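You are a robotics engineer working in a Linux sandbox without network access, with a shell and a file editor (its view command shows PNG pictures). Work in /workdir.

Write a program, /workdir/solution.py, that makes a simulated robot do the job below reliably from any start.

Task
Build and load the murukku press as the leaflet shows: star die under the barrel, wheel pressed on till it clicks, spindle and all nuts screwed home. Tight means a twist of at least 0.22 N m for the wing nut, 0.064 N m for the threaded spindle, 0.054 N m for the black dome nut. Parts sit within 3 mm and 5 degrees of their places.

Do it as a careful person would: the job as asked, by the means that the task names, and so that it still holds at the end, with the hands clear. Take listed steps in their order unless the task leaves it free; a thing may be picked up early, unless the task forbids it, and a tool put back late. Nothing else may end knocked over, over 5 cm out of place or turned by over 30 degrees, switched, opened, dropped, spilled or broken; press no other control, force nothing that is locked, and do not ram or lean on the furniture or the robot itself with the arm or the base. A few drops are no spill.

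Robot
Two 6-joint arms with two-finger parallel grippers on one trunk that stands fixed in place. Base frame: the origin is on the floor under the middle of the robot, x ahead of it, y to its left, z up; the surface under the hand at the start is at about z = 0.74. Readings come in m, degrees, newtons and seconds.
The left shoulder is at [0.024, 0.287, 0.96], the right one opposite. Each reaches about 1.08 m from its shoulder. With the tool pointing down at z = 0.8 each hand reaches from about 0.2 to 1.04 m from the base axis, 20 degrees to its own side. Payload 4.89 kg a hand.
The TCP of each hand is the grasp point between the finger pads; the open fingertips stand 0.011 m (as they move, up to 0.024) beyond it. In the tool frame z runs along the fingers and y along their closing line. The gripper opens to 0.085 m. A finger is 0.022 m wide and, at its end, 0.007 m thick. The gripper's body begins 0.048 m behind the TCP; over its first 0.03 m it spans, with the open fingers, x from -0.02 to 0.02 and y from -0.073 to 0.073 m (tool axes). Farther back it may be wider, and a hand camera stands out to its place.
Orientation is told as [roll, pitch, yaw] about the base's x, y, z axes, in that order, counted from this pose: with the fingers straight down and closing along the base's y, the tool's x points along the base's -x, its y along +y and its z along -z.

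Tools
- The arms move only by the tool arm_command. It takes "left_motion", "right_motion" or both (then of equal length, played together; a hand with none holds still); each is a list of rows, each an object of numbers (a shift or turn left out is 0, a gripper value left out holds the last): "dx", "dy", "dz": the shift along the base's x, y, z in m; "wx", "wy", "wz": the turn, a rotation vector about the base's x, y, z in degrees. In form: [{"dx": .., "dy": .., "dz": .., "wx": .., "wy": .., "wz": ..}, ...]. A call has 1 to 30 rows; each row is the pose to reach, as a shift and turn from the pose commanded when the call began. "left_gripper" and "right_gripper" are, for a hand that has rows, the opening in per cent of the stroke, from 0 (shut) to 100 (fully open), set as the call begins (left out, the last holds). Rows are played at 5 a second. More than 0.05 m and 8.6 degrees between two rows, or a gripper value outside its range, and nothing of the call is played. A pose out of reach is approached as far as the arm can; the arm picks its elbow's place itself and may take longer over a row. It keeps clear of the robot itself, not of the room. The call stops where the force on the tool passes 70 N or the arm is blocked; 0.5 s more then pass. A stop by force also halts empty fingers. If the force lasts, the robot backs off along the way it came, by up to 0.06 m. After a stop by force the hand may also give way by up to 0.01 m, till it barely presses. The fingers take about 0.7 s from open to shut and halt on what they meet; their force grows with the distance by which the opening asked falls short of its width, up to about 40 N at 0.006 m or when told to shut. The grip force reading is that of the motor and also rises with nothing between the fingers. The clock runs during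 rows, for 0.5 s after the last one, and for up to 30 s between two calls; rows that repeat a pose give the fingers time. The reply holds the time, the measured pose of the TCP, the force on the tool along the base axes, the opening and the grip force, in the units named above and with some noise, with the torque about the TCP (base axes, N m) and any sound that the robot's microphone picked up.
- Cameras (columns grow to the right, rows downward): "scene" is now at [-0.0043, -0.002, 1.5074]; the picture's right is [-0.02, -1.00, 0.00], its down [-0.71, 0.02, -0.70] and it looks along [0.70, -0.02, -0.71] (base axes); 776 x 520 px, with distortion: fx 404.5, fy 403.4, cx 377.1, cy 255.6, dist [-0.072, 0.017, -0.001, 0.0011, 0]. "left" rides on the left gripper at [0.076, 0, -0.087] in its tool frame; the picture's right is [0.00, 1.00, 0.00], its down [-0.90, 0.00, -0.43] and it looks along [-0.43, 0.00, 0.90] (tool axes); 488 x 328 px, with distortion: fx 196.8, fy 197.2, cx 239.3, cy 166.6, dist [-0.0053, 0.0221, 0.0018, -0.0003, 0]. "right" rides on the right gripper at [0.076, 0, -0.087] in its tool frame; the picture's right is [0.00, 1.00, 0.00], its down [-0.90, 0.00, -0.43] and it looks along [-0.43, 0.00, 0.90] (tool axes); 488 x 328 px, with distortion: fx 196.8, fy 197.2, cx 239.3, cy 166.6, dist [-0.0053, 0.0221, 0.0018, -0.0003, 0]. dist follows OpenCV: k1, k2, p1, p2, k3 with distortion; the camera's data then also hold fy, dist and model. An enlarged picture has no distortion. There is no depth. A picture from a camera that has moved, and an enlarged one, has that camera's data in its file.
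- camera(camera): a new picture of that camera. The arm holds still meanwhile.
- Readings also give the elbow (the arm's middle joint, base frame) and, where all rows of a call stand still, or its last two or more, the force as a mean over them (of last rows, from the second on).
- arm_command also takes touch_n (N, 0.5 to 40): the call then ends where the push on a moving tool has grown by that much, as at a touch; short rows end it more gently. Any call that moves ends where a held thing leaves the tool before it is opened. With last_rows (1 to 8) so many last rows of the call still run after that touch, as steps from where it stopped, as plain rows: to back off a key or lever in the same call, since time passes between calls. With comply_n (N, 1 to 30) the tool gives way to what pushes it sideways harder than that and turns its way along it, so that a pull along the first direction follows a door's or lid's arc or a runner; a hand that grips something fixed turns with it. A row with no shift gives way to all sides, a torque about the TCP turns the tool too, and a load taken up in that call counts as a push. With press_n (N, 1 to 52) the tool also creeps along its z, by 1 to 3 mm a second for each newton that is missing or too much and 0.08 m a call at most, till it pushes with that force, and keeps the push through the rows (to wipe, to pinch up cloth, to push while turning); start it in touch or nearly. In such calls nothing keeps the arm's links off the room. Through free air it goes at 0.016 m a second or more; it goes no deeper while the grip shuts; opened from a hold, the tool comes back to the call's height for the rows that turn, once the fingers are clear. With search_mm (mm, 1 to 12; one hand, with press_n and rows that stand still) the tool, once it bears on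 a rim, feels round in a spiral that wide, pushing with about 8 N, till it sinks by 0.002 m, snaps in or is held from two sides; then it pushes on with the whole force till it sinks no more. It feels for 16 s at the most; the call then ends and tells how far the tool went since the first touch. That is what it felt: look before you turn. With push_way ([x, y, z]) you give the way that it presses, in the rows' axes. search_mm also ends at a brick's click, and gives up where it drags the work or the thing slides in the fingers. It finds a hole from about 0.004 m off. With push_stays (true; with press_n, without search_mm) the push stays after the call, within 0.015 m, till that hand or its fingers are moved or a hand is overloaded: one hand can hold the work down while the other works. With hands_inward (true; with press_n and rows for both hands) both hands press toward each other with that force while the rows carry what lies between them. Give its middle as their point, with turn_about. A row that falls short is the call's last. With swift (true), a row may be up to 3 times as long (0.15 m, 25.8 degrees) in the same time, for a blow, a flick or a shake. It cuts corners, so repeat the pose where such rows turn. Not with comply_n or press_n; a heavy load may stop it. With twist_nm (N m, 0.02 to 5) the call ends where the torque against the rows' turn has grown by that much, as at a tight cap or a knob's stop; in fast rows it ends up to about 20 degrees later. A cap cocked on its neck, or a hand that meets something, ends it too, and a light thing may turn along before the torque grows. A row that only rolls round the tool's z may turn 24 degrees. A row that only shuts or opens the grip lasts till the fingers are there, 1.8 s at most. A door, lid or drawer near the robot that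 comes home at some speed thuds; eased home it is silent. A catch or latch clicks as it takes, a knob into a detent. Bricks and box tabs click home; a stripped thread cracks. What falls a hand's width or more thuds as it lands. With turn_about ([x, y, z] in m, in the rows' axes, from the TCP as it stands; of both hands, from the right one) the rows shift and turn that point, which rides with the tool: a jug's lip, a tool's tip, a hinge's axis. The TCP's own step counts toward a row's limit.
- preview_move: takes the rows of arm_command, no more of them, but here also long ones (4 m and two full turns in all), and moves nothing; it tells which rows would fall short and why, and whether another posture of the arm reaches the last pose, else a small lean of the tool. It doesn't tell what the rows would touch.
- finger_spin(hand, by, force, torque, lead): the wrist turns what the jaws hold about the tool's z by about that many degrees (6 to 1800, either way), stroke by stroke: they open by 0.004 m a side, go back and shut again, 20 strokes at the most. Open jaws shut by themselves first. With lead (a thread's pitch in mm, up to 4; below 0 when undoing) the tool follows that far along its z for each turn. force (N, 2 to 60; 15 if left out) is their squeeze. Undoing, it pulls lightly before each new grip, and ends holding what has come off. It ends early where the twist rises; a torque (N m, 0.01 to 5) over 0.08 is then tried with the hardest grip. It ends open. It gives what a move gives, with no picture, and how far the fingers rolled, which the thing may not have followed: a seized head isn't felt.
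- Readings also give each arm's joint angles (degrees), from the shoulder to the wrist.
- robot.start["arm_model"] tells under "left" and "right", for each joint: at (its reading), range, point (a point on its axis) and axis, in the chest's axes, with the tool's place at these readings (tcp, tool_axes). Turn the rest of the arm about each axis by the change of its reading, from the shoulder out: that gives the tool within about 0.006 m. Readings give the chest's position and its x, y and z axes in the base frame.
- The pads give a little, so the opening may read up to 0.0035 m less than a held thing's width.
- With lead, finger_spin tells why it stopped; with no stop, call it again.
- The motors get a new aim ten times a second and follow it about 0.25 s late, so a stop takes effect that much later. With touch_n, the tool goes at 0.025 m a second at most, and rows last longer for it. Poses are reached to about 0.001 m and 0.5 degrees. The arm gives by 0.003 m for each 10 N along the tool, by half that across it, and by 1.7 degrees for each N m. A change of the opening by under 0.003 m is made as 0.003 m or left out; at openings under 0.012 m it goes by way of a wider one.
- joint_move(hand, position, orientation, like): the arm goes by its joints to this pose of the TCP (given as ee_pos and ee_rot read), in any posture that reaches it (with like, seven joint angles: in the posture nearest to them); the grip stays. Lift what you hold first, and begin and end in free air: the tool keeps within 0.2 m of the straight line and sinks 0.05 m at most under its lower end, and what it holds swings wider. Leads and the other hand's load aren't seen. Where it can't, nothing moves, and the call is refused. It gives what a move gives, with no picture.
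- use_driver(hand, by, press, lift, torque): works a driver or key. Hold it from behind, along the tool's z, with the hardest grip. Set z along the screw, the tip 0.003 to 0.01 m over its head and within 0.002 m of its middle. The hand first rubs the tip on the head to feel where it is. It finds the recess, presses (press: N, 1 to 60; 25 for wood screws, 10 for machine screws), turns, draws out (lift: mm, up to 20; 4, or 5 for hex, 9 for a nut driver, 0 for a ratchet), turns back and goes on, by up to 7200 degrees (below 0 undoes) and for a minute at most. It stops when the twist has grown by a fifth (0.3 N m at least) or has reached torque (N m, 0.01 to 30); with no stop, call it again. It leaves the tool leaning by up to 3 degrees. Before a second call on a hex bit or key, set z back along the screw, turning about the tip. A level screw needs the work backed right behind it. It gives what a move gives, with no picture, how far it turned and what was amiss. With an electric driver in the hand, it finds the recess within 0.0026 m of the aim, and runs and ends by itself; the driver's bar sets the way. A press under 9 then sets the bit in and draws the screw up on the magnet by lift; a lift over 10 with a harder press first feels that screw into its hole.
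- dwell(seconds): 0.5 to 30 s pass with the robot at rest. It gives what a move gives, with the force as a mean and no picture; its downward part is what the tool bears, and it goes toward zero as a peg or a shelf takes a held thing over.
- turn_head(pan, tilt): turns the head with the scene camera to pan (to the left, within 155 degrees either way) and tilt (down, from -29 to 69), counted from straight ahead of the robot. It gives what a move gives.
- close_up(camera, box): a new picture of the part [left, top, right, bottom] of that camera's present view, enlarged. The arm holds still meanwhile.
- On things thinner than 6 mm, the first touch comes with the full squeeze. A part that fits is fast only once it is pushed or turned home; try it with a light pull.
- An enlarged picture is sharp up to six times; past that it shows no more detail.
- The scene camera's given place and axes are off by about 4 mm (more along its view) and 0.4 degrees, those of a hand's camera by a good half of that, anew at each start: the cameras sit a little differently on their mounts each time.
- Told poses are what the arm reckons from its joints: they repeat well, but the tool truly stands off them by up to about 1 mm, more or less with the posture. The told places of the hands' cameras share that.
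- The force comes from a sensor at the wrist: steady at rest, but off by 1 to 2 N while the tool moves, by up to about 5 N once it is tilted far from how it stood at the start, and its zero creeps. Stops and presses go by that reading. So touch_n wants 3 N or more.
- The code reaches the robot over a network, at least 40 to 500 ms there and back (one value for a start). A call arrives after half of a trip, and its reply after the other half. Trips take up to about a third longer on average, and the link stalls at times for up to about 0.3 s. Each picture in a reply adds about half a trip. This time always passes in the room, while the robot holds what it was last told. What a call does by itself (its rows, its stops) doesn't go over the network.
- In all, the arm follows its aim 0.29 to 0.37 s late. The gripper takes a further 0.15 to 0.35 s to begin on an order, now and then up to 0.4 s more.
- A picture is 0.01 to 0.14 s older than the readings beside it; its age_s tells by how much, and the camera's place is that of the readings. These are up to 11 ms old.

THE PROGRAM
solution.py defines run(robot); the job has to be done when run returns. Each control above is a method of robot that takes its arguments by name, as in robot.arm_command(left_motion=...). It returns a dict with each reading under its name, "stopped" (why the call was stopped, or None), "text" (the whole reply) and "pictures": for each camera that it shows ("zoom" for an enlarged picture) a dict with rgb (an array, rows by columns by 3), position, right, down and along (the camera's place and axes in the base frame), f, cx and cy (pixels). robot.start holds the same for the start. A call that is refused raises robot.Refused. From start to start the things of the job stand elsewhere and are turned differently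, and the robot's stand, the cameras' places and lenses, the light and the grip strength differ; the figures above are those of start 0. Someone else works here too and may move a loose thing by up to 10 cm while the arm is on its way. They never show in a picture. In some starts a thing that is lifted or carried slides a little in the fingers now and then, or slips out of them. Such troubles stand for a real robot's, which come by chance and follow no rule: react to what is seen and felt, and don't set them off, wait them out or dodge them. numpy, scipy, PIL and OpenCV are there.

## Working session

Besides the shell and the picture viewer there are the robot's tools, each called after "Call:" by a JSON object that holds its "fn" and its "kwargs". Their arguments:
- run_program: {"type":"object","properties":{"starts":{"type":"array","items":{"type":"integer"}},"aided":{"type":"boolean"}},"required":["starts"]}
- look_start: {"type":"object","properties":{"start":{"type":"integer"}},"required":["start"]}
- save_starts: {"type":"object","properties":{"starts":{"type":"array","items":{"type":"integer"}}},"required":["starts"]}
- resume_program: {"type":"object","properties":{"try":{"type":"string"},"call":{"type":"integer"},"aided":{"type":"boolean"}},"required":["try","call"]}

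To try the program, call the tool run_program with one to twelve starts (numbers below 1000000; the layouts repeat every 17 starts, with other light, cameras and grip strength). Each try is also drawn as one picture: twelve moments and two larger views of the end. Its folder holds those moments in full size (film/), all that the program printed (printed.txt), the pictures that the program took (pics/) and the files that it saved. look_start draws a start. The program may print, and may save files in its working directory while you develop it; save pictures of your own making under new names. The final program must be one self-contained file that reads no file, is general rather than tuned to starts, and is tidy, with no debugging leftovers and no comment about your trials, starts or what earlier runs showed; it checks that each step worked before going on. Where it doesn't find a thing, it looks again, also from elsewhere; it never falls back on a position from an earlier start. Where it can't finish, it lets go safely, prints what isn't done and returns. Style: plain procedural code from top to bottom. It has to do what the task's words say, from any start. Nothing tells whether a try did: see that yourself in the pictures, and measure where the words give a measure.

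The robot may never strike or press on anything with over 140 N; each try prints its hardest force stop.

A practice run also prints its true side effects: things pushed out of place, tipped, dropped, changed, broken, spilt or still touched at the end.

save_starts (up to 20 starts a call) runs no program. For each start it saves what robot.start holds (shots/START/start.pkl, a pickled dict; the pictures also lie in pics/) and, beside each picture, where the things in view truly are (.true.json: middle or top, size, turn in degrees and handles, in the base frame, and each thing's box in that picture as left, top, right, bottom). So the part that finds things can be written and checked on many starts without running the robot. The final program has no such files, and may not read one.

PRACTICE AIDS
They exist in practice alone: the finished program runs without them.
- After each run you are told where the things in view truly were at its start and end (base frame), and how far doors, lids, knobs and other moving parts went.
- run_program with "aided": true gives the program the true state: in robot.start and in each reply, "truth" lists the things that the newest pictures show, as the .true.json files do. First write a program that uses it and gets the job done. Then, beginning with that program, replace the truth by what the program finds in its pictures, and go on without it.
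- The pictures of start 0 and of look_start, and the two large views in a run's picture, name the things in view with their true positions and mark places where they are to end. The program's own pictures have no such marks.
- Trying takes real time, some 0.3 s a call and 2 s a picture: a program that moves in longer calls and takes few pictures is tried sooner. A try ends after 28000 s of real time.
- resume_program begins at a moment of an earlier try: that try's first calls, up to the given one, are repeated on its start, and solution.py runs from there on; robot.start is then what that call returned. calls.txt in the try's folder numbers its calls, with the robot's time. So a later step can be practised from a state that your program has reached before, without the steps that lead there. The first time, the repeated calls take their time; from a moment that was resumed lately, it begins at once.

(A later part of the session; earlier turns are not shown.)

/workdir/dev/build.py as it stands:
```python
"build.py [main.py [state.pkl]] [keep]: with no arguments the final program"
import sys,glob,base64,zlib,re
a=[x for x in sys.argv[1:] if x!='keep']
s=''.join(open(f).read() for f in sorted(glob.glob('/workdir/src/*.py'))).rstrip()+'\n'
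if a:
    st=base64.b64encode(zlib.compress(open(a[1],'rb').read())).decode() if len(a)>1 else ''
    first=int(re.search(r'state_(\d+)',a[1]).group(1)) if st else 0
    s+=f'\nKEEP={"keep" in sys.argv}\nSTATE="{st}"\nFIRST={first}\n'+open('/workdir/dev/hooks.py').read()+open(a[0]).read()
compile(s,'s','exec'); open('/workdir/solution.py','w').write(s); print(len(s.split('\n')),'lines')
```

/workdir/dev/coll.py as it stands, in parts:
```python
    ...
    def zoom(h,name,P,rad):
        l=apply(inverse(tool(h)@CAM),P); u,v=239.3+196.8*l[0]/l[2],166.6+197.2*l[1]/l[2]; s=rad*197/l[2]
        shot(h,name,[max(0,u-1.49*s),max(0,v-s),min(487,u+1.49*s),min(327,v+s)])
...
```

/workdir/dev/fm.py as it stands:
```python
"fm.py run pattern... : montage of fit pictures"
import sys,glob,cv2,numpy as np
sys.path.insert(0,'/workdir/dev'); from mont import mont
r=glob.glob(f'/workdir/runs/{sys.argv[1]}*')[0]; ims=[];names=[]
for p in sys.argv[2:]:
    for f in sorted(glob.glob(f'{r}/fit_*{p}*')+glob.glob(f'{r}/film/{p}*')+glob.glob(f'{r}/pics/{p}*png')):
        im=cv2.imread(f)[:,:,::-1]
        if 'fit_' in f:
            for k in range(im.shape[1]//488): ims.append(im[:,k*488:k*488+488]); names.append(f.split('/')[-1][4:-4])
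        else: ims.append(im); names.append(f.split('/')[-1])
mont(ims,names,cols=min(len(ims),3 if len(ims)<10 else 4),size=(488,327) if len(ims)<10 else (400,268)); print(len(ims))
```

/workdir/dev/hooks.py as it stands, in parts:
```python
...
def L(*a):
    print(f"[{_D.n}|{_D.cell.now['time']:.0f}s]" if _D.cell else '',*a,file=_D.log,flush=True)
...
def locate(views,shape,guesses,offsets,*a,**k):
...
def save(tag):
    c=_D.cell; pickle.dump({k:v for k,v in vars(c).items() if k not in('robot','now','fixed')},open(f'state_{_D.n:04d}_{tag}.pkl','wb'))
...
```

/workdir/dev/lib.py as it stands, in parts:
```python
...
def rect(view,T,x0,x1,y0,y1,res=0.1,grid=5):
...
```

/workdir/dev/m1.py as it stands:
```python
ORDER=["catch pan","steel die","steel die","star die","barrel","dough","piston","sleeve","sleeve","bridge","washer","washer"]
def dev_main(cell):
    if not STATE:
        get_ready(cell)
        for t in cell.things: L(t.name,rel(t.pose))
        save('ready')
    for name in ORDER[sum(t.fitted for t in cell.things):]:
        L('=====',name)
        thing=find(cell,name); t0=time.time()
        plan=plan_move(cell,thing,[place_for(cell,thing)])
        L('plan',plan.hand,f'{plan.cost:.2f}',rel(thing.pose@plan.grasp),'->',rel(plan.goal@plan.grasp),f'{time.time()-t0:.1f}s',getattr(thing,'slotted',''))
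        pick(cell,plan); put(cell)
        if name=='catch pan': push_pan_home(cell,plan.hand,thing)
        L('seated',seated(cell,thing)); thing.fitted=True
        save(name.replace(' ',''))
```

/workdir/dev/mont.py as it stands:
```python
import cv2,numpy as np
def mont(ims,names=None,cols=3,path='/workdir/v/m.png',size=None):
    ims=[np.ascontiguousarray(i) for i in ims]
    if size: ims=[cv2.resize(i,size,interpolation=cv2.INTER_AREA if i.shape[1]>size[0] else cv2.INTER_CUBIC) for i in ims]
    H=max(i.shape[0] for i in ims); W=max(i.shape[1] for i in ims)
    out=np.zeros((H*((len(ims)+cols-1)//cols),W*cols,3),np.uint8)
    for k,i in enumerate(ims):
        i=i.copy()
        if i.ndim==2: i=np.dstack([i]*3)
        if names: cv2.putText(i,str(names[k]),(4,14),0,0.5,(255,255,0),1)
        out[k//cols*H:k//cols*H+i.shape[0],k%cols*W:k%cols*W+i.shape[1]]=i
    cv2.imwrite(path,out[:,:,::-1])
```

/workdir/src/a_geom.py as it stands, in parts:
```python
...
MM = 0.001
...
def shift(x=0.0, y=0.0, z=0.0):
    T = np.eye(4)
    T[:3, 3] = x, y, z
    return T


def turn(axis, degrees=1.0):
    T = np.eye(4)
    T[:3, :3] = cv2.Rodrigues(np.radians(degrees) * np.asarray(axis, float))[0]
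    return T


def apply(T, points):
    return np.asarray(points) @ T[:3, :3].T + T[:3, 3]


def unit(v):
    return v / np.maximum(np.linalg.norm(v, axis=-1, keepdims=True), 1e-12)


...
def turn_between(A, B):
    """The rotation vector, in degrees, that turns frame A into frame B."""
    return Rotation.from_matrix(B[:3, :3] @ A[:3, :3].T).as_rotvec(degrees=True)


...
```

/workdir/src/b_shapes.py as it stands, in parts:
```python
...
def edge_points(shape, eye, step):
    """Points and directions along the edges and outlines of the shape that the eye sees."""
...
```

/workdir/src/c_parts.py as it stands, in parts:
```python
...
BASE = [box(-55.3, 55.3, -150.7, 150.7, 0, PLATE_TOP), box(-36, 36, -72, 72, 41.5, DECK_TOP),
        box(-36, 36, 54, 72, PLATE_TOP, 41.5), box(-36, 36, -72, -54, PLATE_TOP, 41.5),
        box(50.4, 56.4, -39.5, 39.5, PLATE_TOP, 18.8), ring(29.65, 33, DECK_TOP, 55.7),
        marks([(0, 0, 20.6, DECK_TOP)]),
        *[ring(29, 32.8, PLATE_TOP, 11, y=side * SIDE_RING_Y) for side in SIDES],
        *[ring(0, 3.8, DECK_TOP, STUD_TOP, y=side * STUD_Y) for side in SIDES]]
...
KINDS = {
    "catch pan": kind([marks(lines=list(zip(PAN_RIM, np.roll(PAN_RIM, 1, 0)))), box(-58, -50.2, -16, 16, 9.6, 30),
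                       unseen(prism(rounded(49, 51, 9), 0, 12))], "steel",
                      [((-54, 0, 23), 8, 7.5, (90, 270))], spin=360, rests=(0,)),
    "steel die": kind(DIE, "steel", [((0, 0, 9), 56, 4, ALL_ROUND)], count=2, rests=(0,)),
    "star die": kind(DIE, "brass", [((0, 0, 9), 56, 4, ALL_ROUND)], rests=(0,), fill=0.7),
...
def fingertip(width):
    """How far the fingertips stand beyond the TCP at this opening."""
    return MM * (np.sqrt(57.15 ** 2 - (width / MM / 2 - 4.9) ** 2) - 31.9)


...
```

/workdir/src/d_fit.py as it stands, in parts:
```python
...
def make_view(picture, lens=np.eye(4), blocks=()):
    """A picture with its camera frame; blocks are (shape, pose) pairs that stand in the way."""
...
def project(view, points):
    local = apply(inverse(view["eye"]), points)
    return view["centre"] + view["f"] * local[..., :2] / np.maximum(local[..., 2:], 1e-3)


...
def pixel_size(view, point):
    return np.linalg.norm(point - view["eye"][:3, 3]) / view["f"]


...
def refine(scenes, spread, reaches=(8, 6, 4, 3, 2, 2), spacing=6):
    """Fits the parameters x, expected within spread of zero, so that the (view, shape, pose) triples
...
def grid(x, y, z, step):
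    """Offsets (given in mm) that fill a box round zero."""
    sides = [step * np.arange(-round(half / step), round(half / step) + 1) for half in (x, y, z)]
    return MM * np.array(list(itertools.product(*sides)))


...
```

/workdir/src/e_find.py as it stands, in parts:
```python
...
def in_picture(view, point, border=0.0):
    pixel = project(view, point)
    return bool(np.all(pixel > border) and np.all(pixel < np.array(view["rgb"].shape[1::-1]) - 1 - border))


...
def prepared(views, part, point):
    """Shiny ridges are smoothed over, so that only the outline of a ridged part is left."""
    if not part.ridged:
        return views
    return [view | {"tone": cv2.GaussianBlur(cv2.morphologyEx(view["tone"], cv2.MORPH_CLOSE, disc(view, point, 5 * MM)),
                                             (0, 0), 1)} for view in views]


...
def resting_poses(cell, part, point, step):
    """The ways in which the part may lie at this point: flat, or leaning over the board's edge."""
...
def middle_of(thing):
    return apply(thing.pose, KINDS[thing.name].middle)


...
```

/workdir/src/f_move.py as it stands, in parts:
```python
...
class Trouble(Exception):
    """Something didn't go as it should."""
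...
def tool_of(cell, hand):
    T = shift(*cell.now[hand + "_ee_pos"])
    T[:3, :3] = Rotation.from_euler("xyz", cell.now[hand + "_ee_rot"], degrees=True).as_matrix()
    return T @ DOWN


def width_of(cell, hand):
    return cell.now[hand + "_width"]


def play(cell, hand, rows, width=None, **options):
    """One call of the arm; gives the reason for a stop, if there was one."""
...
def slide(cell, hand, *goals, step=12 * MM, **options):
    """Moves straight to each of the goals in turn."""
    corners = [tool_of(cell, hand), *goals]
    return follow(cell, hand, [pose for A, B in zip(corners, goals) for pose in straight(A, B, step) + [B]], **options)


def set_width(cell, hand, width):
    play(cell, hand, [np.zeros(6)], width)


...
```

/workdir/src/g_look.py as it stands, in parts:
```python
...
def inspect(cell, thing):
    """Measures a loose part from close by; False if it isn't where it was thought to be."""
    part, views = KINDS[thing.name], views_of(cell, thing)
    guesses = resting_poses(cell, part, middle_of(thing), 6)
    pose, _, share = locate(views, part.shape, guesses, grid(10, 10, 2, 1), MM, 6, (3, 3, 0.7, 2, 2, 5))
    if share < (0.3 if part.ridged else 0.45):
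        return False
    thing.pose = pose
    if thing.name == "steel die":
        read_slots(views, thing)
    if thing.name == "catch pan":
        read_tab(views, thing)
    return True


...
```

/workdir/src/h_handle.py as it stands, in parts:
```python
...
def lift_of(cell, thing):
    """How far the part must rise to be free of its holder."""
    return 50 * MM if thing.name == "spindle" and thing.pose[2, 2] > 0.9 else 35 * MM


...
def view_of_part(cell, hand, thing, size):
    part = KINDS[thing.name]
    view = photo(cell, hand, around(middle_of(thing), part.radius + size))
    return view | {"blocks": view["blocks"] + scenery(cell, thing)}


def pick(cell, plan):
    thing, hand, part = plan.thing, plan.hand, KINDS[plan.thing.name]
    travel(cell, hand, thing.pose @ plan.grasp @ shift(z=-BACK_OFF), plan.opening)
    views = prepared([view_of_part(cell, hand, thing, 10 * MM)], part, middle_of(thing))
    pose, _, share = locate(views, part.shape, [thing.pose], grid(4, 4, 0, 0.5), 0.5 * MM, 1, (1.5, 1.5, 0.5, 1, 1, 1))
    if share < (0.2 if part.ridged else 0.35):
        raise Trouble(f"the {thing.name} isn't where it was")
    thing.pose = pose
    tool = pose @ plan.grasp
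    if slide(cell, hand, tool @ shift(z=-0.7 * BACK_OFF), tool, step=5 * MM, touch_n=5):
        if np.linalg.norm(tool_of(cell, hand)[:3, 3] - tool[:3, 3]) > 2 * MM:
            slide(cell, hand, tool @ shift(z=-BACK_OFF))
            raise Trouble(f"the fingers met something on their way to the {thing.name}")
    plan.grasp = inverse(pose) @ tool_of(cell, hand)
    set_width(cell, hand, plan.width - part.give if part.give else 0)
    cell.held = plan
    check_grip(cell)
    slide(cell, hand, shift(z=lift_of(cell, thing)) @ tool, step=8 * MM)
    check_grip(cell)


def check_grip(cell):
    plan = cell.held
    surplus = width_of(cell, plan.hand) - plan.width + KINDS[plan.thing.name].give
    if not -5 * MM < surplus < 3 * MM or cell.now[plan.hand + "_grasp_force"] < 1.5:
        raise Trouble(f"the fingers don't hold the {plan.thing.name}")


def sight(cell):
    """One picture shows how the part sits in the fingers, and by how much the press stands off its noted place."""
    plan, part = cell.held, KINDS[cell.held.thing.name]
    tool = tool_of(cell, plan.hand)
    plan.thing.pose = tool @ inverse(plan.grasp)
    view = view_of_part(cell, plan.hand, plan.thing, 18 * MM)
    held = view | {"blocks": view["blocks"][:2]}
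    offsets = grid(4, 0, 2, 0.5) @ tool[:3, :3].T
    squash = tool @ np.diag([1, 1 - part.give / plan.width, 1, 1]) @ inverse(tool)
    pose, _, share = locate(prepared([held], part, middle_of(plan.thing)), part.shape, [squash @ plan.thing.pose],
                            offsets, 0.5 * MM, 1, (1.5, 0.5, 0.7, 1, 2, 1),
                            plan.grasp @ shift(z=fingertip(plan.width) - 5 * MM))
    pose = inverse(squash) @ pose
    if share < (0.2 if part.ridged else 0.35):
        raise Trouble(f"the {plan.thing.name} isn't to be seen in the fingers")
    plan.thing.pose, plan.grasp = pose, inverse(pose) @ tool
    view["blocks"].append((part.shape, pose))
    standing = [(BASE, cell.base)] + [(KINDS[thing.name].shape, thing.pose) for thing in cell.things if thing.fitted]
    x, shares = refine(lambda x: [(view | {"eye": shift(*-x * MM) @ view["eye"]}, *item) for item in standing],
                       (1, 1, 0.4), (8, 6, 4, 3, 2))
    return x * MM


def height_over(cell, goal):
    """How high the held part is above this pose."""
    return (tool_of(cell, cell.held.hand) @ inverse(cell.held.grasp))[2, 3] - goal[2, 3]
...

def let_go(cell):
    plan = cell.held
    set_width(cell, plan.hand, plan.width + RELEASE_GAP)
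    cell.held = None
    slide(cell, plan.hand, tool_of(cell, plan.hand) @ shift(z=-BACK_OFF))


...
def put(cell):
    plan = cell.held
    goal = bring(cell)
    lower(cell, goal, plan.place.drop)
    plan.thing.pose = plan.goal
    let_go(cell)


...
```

Call:
{"fn": "resume_program", "kwargs": {"try": "011_start0", "call": 134}}

```text
start 0: the program ran to its end; ended at 565 s after 146 calls; force stops 0; side effects: none; picture: runs/014_start0/film.png
truly, at the start (base frame, m): catch pan middle [0.639, 0.227, 0.767], turned 93.0 degrees; brass star die middle [0.596, -0.018, 0.758], turned -88.0 degrees; spare steel die middle [0.699, 0.103, 0.758], turned 6.0 degrees; spare steel die middle [0.793, -0.435, 0.756], turned 137.0 degrees; brass barrel middle [0.775, 0.423, 0.783], turned -137.0 degrees; dough log middle [0.604, 0.371, 0.77], turned -42.0 degrees; piston middle [0.904, 0.127, 0.77], turned -93.0 degrees; green bridge bar middle [0.765, 0.295, 0.773], turned -90.0 degrees; pillar sleeve middle [0.865, -0.21, 0.794], turned -90.0 degrees; thick washer middle [0.785, -0.21, 0.763], turned -90.0 degrees; pillar sleeve middle [0.865, -0.265, 0.794], turned -90.0 degrees; thick washer middle [0.785, -0.265, 0.763], turned -90.0 degrees; wing nut middle [0.601, -0.318, 0.76], turned 54.0 degrees; wing nut middle [0.718, -0.395, 0.76], turned -171.0 degrees; threaded spindle middle [0.856, -0.307, 0.763], turned -17.0 degrees; red hand wheel middle [0.597, -0.182, 0.761], turned -10.0 degrees
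truly, at the end (base frame, m): catch pan middle [0.802, -0.001, 0.775], turned -90.0 degrees; brass star die middle [0.805, -0.001, 0.81], turned -92.0 degrees; spare steel die middle [0.804, 0.116, 0.766], turned 89.0 degrees; spare steel die middle [0.805, -0.116, 0.766], turned 169.0 degrees; brass barrel middle [0.805, 0.0, 0.838], turned -137.0 degrees; piston middle [0.804, 0.0, 0.861], turned -93.0 degrees; green bridge bar middle [0.765, 0.295, 0.773], turned -90.0 degrees; pillar sleeve middle [0.805, 0.057, 0.846], turned -90.0 degrees; thick washer middle [0.785, -0.21, 0.763], turned -90.0 degrees; pillar sleeve middle [0.804, -0.059, 0.846], turned -80.0 degrees; thick washer middle [0.785, -0.265, 0.763], turned -90.0 degrees; wing nut middle [0.601, -0.318, 0.76], turned 54.0 degrees; wing nut middle [0.718, -0.395, 0.76], turned -171.0 degrees; threaded spindle middle [0.856, -0.307, 0.763], turned -17.0 degrees; red hand wheel middle [0.597, -0.182, 0.761], turned -10.0 degrees; black dome nut middle [0.689, -0.111, 0.76], turned -144.0 degrees
e.time()
  File "solution.py", line 1011, in find
    raise Trouble(f"the {name} isn't to be found")
<run_path>.Trouble: the bridge isn't to be found
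```

```bash
cd /workdir && W=400 dev/lg 014 | grep -v "touch_n': 5"
```

```text
[134|286s] ===== dough
[138|291s] locate inspect dough [-201. 371.4 0.4] tilt 0.6 dir -128 yaw -0 share 0.67 moved 1.2mm 0.6deg 1.3s
[138|291s] plan left 0.47 [-201.3 371. 42.8] tilt 179.4 dir 52 yaw 165 -> [-0.2 0.2 97.4] tilt 180.0 dir -178 yaw 165 2.1s 
[140|296s] locate pick dough [-200.9 371.2 0.3] tilt 0.5 dir 169 yaw -0 share 0.64 moved 0.3mm 0.6deg 0.1s
[142|299s] > arm l 1 {'gripper': 38.058} [-201.1 371.5 43.6] [ 0.2 -0.2 -15.4] F [-0.3 -0.3 2. ] T [ 0. -0.09 0.01] w 33.5 3.5 
[145|308s] locate sight dough [ 0.8 0.1 150.2] tilt 0.3 dir 33 yaw -2 share 0.42 moved 1.7mm 0.5deg 0.0s
[147|310s] > arm l 9 {'touch_n': 4} [ -1.2 0.5 145.3] [ 0.8 -0.2 -15.4] F [-0.3 0. 0.2] T [-0.01 -0.06 0.01] w 33.5 3.5 
[148|313s] > arm l 1 {'gripper': 53.325} [ -1.2 0.5 145.3] [ 0.8 -0.2 -15.4] F [-0.2 0.1 1. ] T [-0.02 -0.03 0. ] w 45.2 0.1 
[153|320s] locate seated dough [-1.2 2. 55.7] tilt 1.2 dir -65 yaw 0 share 0.81 moved 2.1mm 1.2deg 0.1s
[153|320s] seated True
[153|320s] ===== piston
[157|324s] locate inspect piston [ 99.1 127. 0.3] tilt 0.1 dir 16 yaw -0 share 0.75 moved 3.0mm 0.1deg 1.4s
[157|324s] plan left 0.27 [ 99.2 127. 51.9] tilt 179.9 dir -164 yaw 165 -> [ -0.2 0.3 142.6] tilt 180.0 dir -178 yaw 165 0.7s 
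[159|328s] locate pick piston [ 99.3 126.8 0.4] tilt 0.1 dir -172 yaw -0 share 0.74 moved 0.3mm 0.1deg 0.0s
[161|331s] > arm l 1 {'gripper': 0.0} [ 99.6 126.5 51.6] [ -0.2 0. -15. ] F [-0.1 -0.2 1.3] T [ 0. -0.06 0. ] w 17.6 40.1 
[164|338s] locate sight piston [ -0.6 -0.2 151.7] tilt 1.0 dir 21 yaw -0 share 0.72 moved 1.0mm 0.9deg 0.0s
[166|341s] > arm l 12 {'touch_n': 4} [ -0.5 -0.5 146. ] [ 0.2 -0.5 -15. ] F [-0.6 0.1 0. ] T [-0.01 -0.09 0.02] w 17.6 39.4 
[167|344s] > arm l 1 {'gripper': 29.688} [ -0.5 -0.5 146.1] [ 0.2 -0.5 -15. ] F [-0.4 0.2 0.6] T [-0.02 -0.07 0.02] w 25.6 0.0 
[172|351s] locate seated piston [-0.6 -0. 90.9] tilt 0.5 dir 15 yaw -0 share 0.69 moved 0.5mm 0.5deg 0.1s
[172|351s] seated True
[172|351s] ===== sleeve
[177|362s] locate inspect sleeve [ 60.8 -210.3 -2.2] tilt 0.1 dir -118 yaw -0 share 0.66 moved 1.8mm 0.1deg 0.7s
[177|362s] plan right 0.86 [ 57.9 -210.5 85.7] tilt 169.9 dir 1 yaw 180 -> [ -2.8 58. 139.9] tilt 170.0 dir 0 yaw 180 4.5s 
[179|370s] locate pick sleeve [ 60.8 -210.2 -2.2] tilt 0.1 dir 33 yaw -0 share 0.79 moved 0.2mm 0.2deg 0.0s
[181|373s] > arm r 1 {'gripper': 0.0} [ 58.3 -210.1 85.1] [ -0.2 -10.1 0.3] F [ 1.7 -0.1 0.7] T [-0.02 0.14 0. ] w 15.9 40.0 
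[184|380s] locate sight sleeve [ 2.7 58.5 193.6] tilt 0.6 dir -75 yaw 0 share 0.72 moved 3.8mm 0.3deg 0.0s
[186|382s] > arm r 30 {'touch_n': 4} [ -5.5 58.1 246.2] [-0.1 -9.8 -0.2] F [1.1 0. 0.8] T [0.02 0.13 0.01] w 15.9 40.0 stopped in row 6 (right hand): TOUCH
[187|384s] > arm r 3 {'press_n': 8, 'search_mm': 5, 'push_way': [0, 0, -1]} [ -1.4 57.3 165.9] [ 0.2 -9.2 -0.3] F [ 0.5 0.6 -0.7] T [-0.07 0.07 -0.01] w 15.9 39.4 the right tool went since the first touch: [0.004, -0.0005, -0.0801]
[188|396s] > arm r 9 {'touch_n': 6} [ -1.6 57.6 143.4] [-0.3 -9.7 -0.2] F [ 0.9 0. -0.9] T [ 0. 0.14 -0.01] w 15.9 39.4 
[189|399s] > arm r 1 {'gripper': 27.455} [ -1.6 57.6 143.4] [-0.3 -9.7 -0.2] F [ 0.9 0.1 -0.1] T [-0.01 0.14 -0.01] w 23.2 0.1 
[194|406s] locate seated sleeve [ 0.1 57.7 51. ] tilt 0.1 dir -83 yaw -0 share 0.75 moved 1.0mm 0.1deg 0.1s
[194|406s] seated True
[194|406s] ===== sleeve
[198|411s] locate inspect sleeve [ 60.3 -265.6 -2.1] tilt 0.2 dir 152 yaw -0 share 0.62 moved 1.5mm 0.2deg 0.8s
[198|411s] plan right 0.41 [ 60. -265.4 86.1] tilt 179.8 dir -28 yaw -150 -> [ -0. -58. 140.2] tilt 180.0 dir -178 yaw -150 2.2s 
[200|417s] locate pick sleeve [ 60.3 -265.4 -1.9] tilt 0.2 dir 134 yaw -0 share 0.69 moved 0.2mm 0.1deg 0.0s
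[202|420s] > arm r 1 {'gripper': 0.0} [ 60.2 -265.2 85.8] [ 0.1 0.1 29.9] F [ 0.3 -0.1 0.3] T [-0.02 0.01 0.01] w 15.9 40.3 
[205|426s] locate sight sleeve [ 0.9 -56.8 193.3] tilt 0.6 dir -32 yaw 0 share 0.74 moved 1.9mm 0.4deg 0.0s
[207|428s] > arm r 30 {'touch_n': 4} [ -1.3 -58.6 188.6] [-0.4 -0.5 30. ] F [ 0.9 0.7 -1.2] T [-0.03 0.07 0.02] w 15.6 39.7 stopped in row 25 (right hand): TOUCH
[208|434s] > arm r 3 {'press_n': 8, 'search_mm': 5, 'push_way': [0, 0, -1]} [ -0.9 -58.6 137.4] [ 0.3 -0.7 28.3] F [6.6 2.7 6.5] T [0.09 0. 0.02] w 15.2 39.7 the right tool went since the first touch: [0.0, 0.0001, -0.0003]
[209|459s] > arm r 3 {'touch_n': 6} [ -0.9 -58.6 137.5] [-0.1 -0.3 29.6] F [1.7 0.4 0.4] T [0.01 0.12 0.02] w 15.2 39.6 stopped in row 3 (right hand): TOUCH
[210|460s] > arm r 1 {'gripper': 27.455} [ -0.9 -58.6 137.5] [ 0. -0.3 29.6] F [ 0.5 -0.3 0.4] T [0.04 0.08 0.01] w 23.6 0.1 
[215|467s] locate seated sleeve [ -0.8 -58.9 50.7] tilt 0.1 dir 119 yaw -0 share 0.77 moved 1.8mm 0.1deg 0.1s
[215|467s] seated True
[215|467s] ===== bridge
[220|479s] locate inspect bridge [-39.6 295.3 -2.3] tilt 1.2 dir -174 yaw 0 share 0.39 moved 2.6mm 1.2deg 0.9s
[238|505s] locate inspect bridge [-39.4 294.9 -2.4] tilt 1.4 dir -173 yaw 0 share 0.41 moved 3.0mm 1.3deg 0.8s
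[262|538s] locate inspect bridge [-39.6 295.1 -2.4] tilt 1.1 dir 175 yaw -0 share 0.40 moved 2.6mm 1.0deg 0.8s
[280|564s] locate inspect bridge [-39.6 295.4 -1.2] tilt 1.3 dir -179 yaw 0 share 0.42 moved 1.9mm 1.2deg 0.8s
[280|564s] Traceback (most recent call last):
 File "solution.py", line 1335, in run
 File "solution.py", line 1347, in dev_main
 File "solution.py", line 1011, in find
<run_path>.Trouble: the bridge isn't to be found
```

```bash
cd /workdir && python3 dev/fm.py 014 sight_sleeve sight_dough 0220 0177
```

```text
7
```

View /workdir/v/m.png

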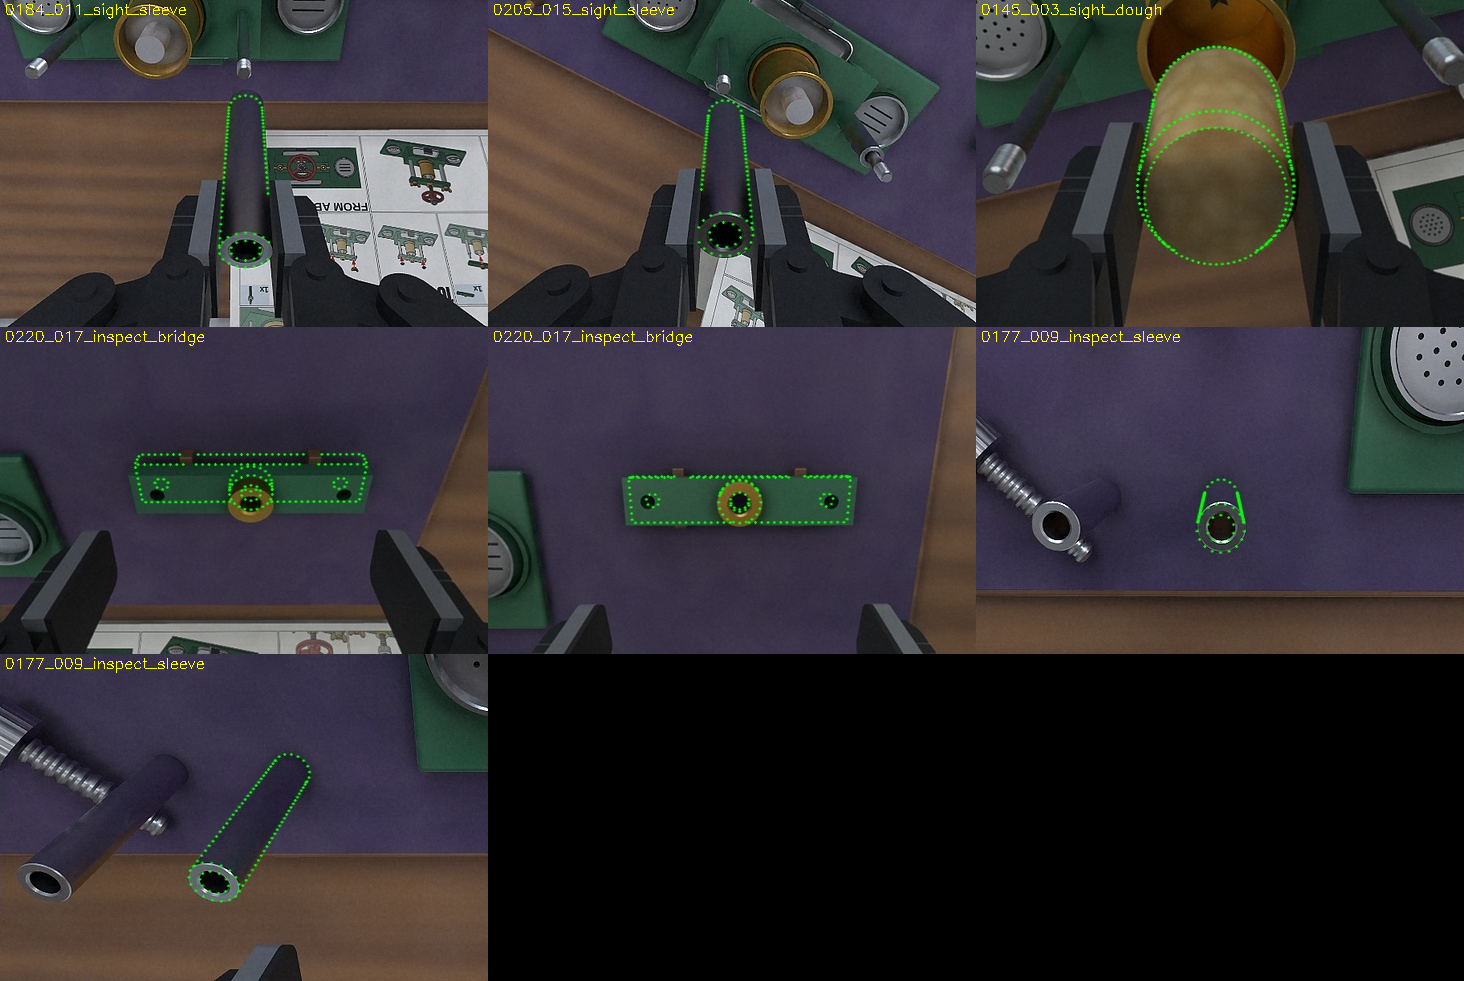

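```bash
cd /workdir && python3 - <<'E'
p='src/g_look.py'; s=open(p).read()
s=s.replace('''    guesses = resting_poses(cell, part, middle_of(thing), 6)
''','''    guesses = resting_poses(cell, part, middle_of(thing), 6) + [thing.pose] * bool(part.homes)
''')
open(p,'w').write(s)
p='src/h_handle.py'; s=open(p).read()
a=s.index('    plan.grasp = inverse(pose) @ tool_of(cell, hand)'); b=s.index('def let_go')
s=s[:a]+'''    plan.grasp = inverse(pose) @ tool_of(cell, hand)
    plan.grasp = plan.grasp @ shift(y=apply(inverse(plan.grasp), part.middle * (0, 0, 1) + plan.centre)[1]) if False else plan.grasp
    set_width(cell, hand, plan.width - part.give if part.give else 0)
    cell.held = plan
    check_grip(cell)
    plan.looks = in_fingers(cell, view_of_part(cell, hand, thing, 18 * MM), inverse(plan.grasp))
    slide(cell, hand, shift(z=lift_of(cell, thing)) @ tool, step=8 * MM)
    check_grip(cell)


def check_grip(cell):
    plan = cell.held
    surplus = width_of(cell, plan.hand) - plan.width + KINDS[plan.thing.name].give
    if not -5 * MM < surplus < 3 * MM or cell.now[plan.hand + "_grasp_force"] < 1.5:
        raise Trouble(f"the fingers don't hold the {plan.thing.name}")


def in_fingers(cell, view, guess):
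    """The held part's pose in the tool's frame, as it looks in this picture."""
    plan, part, tool = cell.held, KINDS[cell.held.thing.name], tool_of(cell, cell.held.hand)
    squashed = tool @ np.diag([1, 1 - part.give / plan.width, 1, 1])
    views = prepared([view | {"blocks": view["blocks"][:2]}], part, tool[:3, 3])
    pads = inverse(guess) @ shift(z=fingertip(plan.width) - 5 * MM)
    pose, _, share = locate(views, part.shape, [squashed @ guess], grid(4, 0, 2, 0.5) @ tool[:3, :3].T, 0.5 * MM, 1,
                            (1.5, 0.5, 0.7, 1, 2, 1), pads)
    if share < (0.2 if part.ridged else 0.3):
        raise Trouble(f"the {plan.thing.name} isn't to be seen in the fingers")
    return inverse(squashed) @ pose


def sight(cell):
    """One picture shows whether the part has slid in the fingers, and how far the press is off its noted place."""
    plan, part = cell.held, KINDS[cell.held.thing.name]
    tool = tool_of(cell, plan.hand)
    plan.thing.pose = tool @ inverse(plan.grasp)
    view = view_of_part(cell, plan.hand, plan.thing, 18 * MM)
    looks = in_fingers(cell, view, plan.looks)
    points = edge_points(part.shape, apply(inverse(tool @ looks), view["eye"][:3, 3]), 2 * MM)[0]
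    before, after = (project(view, apply(tool @ pose, points)) for pose in (plan.looks, looks))
    slid = cKDTree(before).query(after)[0].mean() * pixel_size(view, tool[:3, 3])
    L(f'slid {slid/MM:.2f}', (looks[:3,3]-plan.looks[:3,3])/MM, turn_between(plan.looks,looks))
    if slid > 0.5 * MM:
        plan.grasp, plan.looks = plan.grasp @ plan.looks @ inverse(looks), looks
    view["blocks"].append((part.shape, tool @ looks))
    standing = [(BASE, cell.base)] + [(KINDS[thing.name].shape, thing.pose) for thing in cell.things if thing.fitted]
    x, shares = refine(lambda x: [(view | {"eye": shift(*-x * MM) @ view["eye"]}, *item) for item in standing],
                       (1, 1, 0.4), (8, 6, 4, 3, 2))
    L('base off',x,shares)
    return x * MM


def height_over(cell, goal):
    """How high the held part is above this pose."""
    return (tool_of(cell, cell.held.hand) @ inverse(cell.held.grasp))[2, 3] - goal[2, 3]


def sink(cell, goal, depth, force):
    """Lowers the held part straight down to depth above the goal; whether it got there."""
    hand = cell.held.hand
    slide(cell, hand, shift(z=depth - height_over(cell, goal)) @ tool_of(cell, hand), step=4 * MM, touch_n=force)
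    return height_over(cell, goal) < max(depth, 0) + 1.5 * MM


def lower(cell, goal):
    """Lowers the held part into its place, feeling for the way in if it lands on a rim."""
    hand, place = cell.held.hand, cell.held.place
    end = place.drop or -1.5 * MM
    inside = max(place.entry - 6 * MM, end)
    slide(cell, hand, shift(z=inside) @ goal @ cell.held.grasp, step=3 * MM, touch_n=4)
    if height_over(cell, goal) > max(inside, 0) + 1.5 * MM:
        play(cell, hand, np.zeros((3, 6)), press_n=8, search_mm=5, push_way=[0, 0, -1])
    if height_over(cell, goal) > max(inside, 0) + 1.5 * MM or (
            height_over(cell, goal) > place.drop + 1.5 * MM and not sink(cell, goal, end, 10)):
        raise Trouble(f"the {cell.held.thing.name} doesn't go in")


'''+s[b:]
s=s.replace("    plan.grasp = plan.grasp @ shift(y=apply(inverse(plan.grasp), part.middle * (0, 0, 1) + plan.centre)[1]) if False else plan.grasp\n","")
s=s.replace("    plan.grasp = inverse(pose) @ tool_of(cell, hand)\n","""    off = inverse(tool) @ tool_of(cell, hand)
    plan.grasp = plan.grasp @ shift(off[0, 3], 0, off[2, 3]) @ turn(Y, turn_between(np.eye(4), off)[1])
""")
s=s.replace("lower(cell, goal, plan.place.drop)","lower(cell, goal)")
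open(p,'w').write(s)
E
ls runs/014_start0/*.pkl; python3 dev/build.py dev/m1.py runs/014_start0/state_0172_piston.pkl keep
```

```text
runs/014_start0/state_0153_dough.pkl
runs/014_start0/state_0172_piston.pkl
runs/014_start0/state_0194_sleeve.pkl
runs/014_start0/state_0215_sleeve.pkl
1373 lines
```

Call:
{"fn": "resume_program", "kwargs": {"try": "014_start0", "call": 172}}

```text
start 0: the program ran to its end; ended at 379 s after 12 calls; force stops 0; side effects: none; picture: runs/015_start0/film.png
truly, at the start (base frame, m): catch pan middle [0.639, 0.227, 0.767], turned 93.0 degrees; brass star die middle [0.596, -0.018, 0.758], turned -88.0 degrees; spare steel die middle [0.699, 0.103, 0.758], turned 6.0 degrees; spare steel die middle [0.793, -0.435, 0.756], turned 137.0 degrees; brass barrel middle [0.775, 0.423, 0.783], turned -137.0 degrees; dough log middle [0.604, 0.371, 0.77], turned -42.0 degrees; piston middle [0.904, 0.127, 0.77], turned -93.0 degrees; green bridge bar middle [0.765, 0.295, 0.773], turned -90.0 degrees; pillar sleeve middle [0.865, -0.21, 0.794], turned -90.0 degrees; thick washer middle [0.785, -0.21, 0.763], turned -90.0 degrees; pillar sleeve middle [0.865, -0.265, 0.794], turned -90.0 degrees; thick washer middle [0.785, -0.265, 0.763], turned -90.0 degrees; wing nut middle [0.601, -0.318, 0.76], turned 54.0 degrees; wing nut middle [0.718, -0.395, 0.76], turned -171.0 degrees; threaded spindle middle [0.856, -0.307, 0.763], turned -17.0 degrees; red hand wheel middle [0.597, -0.182, 0.761], turned -10.0 degrees
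truly, at the end (base frame, m): catch pan middle [0.802, -0.001, 0.775], turned -90.0 degrees; brass star die middle [0.805, 0.0, 0.81], turned -92.0 degrees; spare steel die middle [0.805, 0.116, 0.766], turned 89.0 degrees; spare steel die middle [0.805, -0.116, 0.766], turned 169.0 degrees; brass barrel middle [0.805, 0.0, 0.838], turned -137.0 degrees; piston middle [0.805, 0.0, 0.861], turned -93.0 degrees; green bridge bar middle [0.765, 0.295, 0.773], turned -90.0 degrees; pillar sleeve middle [0.866, -0.199, 0.806], turned -91.0 degrees; thick washer middle [0.785, -0.21, 0.763], turned -90.0 degrees; pillar sleeve middle [0.865, -0.265, 0.794], turned -90.0 degrees; thick washer middle [0.785, -0.265, 0.763], turned -90.0 degrees; wing nut middle [0.601, -0.318, 0.76], turned 54.0 degrees; wing nut middle [0.718, -0.395, 0.76], turned -171.0 degrees; threaded spindle middle [0.856, -0.307, 0.763], turned -17.0 degrees; red hand wheel middle [0.597, -0.182, 0.761], turned -10.0 degrees; black dome nut middle [0.689, -0.111, 0.76], turned -144.0 degrees
th>.Trouble: the arm was stopped on its way (stopped in row 3 (right hand): the held thing left the tool; the commanded pose is now the measured one)
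```

```bash
cd /workdir && W=400 dev/lg 015 | grep -v "touch_n': 5"
```

```text
[172|351s] ===== sleeve
[177|362s] locate inspect sleeve [ 60.5 -210.2 -1. ] tilt 0.2 dir 175 yaw -0 share 0.69 moved 0.6mm 0.2deg 0.7s
[177|362s] plan right 0.86 [ 57.3 -210.2 86.9] tilt 169.8 dir -0 yaw 180 -> [ -2.8 58. 139.9] tilt 170.0 dir 0 yaw 180 4.5s 
[179|370s] locate pick sleeve [ 60.5 -210.3 -1. ] tilt 0.1 dir 157 yaw -0 share 0.81 moved 0.1mm 0.1deg 0.0s
[181|373s] > arm r 1 {'gripper': 0.0} [ 57.9 -210.6 87.1] [ 0.2 -10.1 0. ] F [ 0.8 -0.1 0.4] T [-0.02 0.12 0. ] w 15.9 39.5 
[182|375s] locate in_fingers sleeve [ 60.7 -210.1 -2.2] tilt 0.8 dir -21 yaw 0 share 0.78 moved 1.3mm 0.9deg 0.0s
[184|377s] > arm r 10 {} [ 41. -136.1 165.9] [ 0. -10.1 0. ] F [ 0.8 0.3 -0.4] T [-0.04 0.11 -0.02] w 0.0 29.7 stopped in row 3 (right hand): the held thing left the tool
[184|378s] Traceback (most recent call last):
 File "solution.py", line 1354, in run
 File "solution.py", line 1369, in dev_main
 File "solution.py", line 1227, in put
 File "solution.py", line 1218, in bring
 File "solution.py", line 818, in travel
<run_path>.Trouble: the arm was stopped on its way (stopped in row 3 (right hand): the held thing left the tool; the commanded pose is now the measured one)
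```

```bash
cd /workdir && python3 - <<'E'
from PIL import Image
im=Image.open('runs/015_start0/film.png'); print(im.size)
w,h=im.size; im.crop((0,int(h*0.52),w,h)).save('v/m.png')
E
ls runs/015_start0/film
```

```text
(1280, 1000)
00_286s.png
01_286s.png
02_303s.png
03_303s.png
04_320s.png
05_320s.png
06_338s.png
07_338s.png
08_360s.png
09_360s.png
10_379s.png
11_379s.png
```

View /workdir/v/m.png

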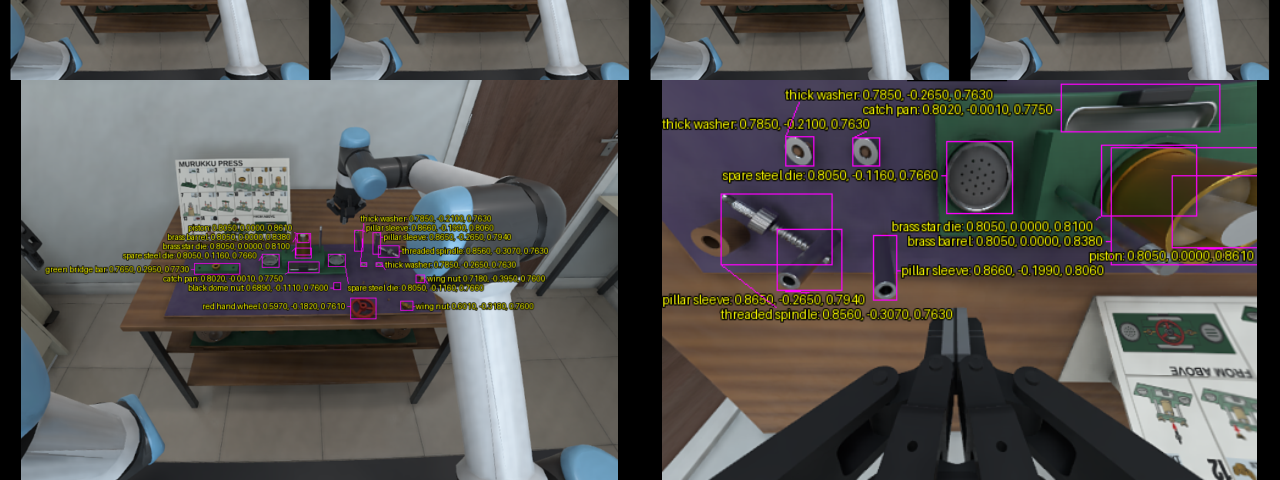

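```bash
cd /workdir && cat > /tmp/a.py <<'E'
exec(open('/workdir/dev/lib.py').read())
from PIL import Image
st=pickle.load(open('runs/014_start0/state_0215_sleeve.pkl','rb'))
ims=[];names=[]
for f in sorted(glob.glob('runs/014_start0/pics/*zoom.json'))[-40:]:
    j=json.load(open(f)); j=j.get('camera',j) if isinstance(j.get('camera'),dict) else j
    if not ims and not names: print(j.keys()); names.append(0)
    j['rgb']=np.array(Image.open(f[:-4]+'png').convert('RGB'))
    v=make_view(j,st['lens']['right']); p=apply(st['base'],[0.06,-0.237,0.02])
    if in_picture(v,p,30):
        way=unit(v['eye'][:3,3]-p); print(f,way.round(2),pixel_size(v,p)/MM)
        if way[2]<0.93:
            ims.append(rect(v,st['base']@shift(0.06,-0.237,0)@turn(Z,-90)@turn(X,90),-50,50,-10,70,0.2,10))
mont(ims[:4],[str(i) for i in range(len(ims[:4]))],cols=min(len(ims),2),size=(500,400))
E
python3 /tmp/a.py
```

```text
dict_keys(['position', 'right', 'down', 'along', 'f', 'cx', 'cy', 'age_s'])
runs/014_start0/pics/239_zoom.json [-0.3  -0.31  0.9 ] 0.3617994712382462
runs/014_start0/pics/272_zoom.json [-0.54 -0.36  0.76] 1.015241844095405
runs/014_start0/pics/275_zoom.json [-0.57  0.2   0.8 ] 0.9664976958882036
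runs/014_start0/pics/289_zoom.json [-0.36  0.56  0.74] 1.56385200585307
runs/014_start0/pics/293_zoom.json [-0.37 -0.54  0.76] 1.5267021422760365
runs/014_start0/pics/296_zoom.json [-0.44 -0.08  0.9 ] 1.3022139633473186
runs/014_start0/pics/297_zoom.json [-0.44 -0.08  0.9 ] 0.9724744563822346
runs/014_start0/pics/299_zoom.json [-0.4   0.43  0.81] 1.430624324305646
runs/014_start0/pics/300_zoom.json [-0.4   0.43  0.81] 1.0736896363228785
runs/014_start0/pics/316_zoom.json [-0.72 -0.18  0.68] 0.9951466525070359
runs/014_start0/pics/319_zoom.json [-0.68  0.33  0.65] 1.0399735407560984
```

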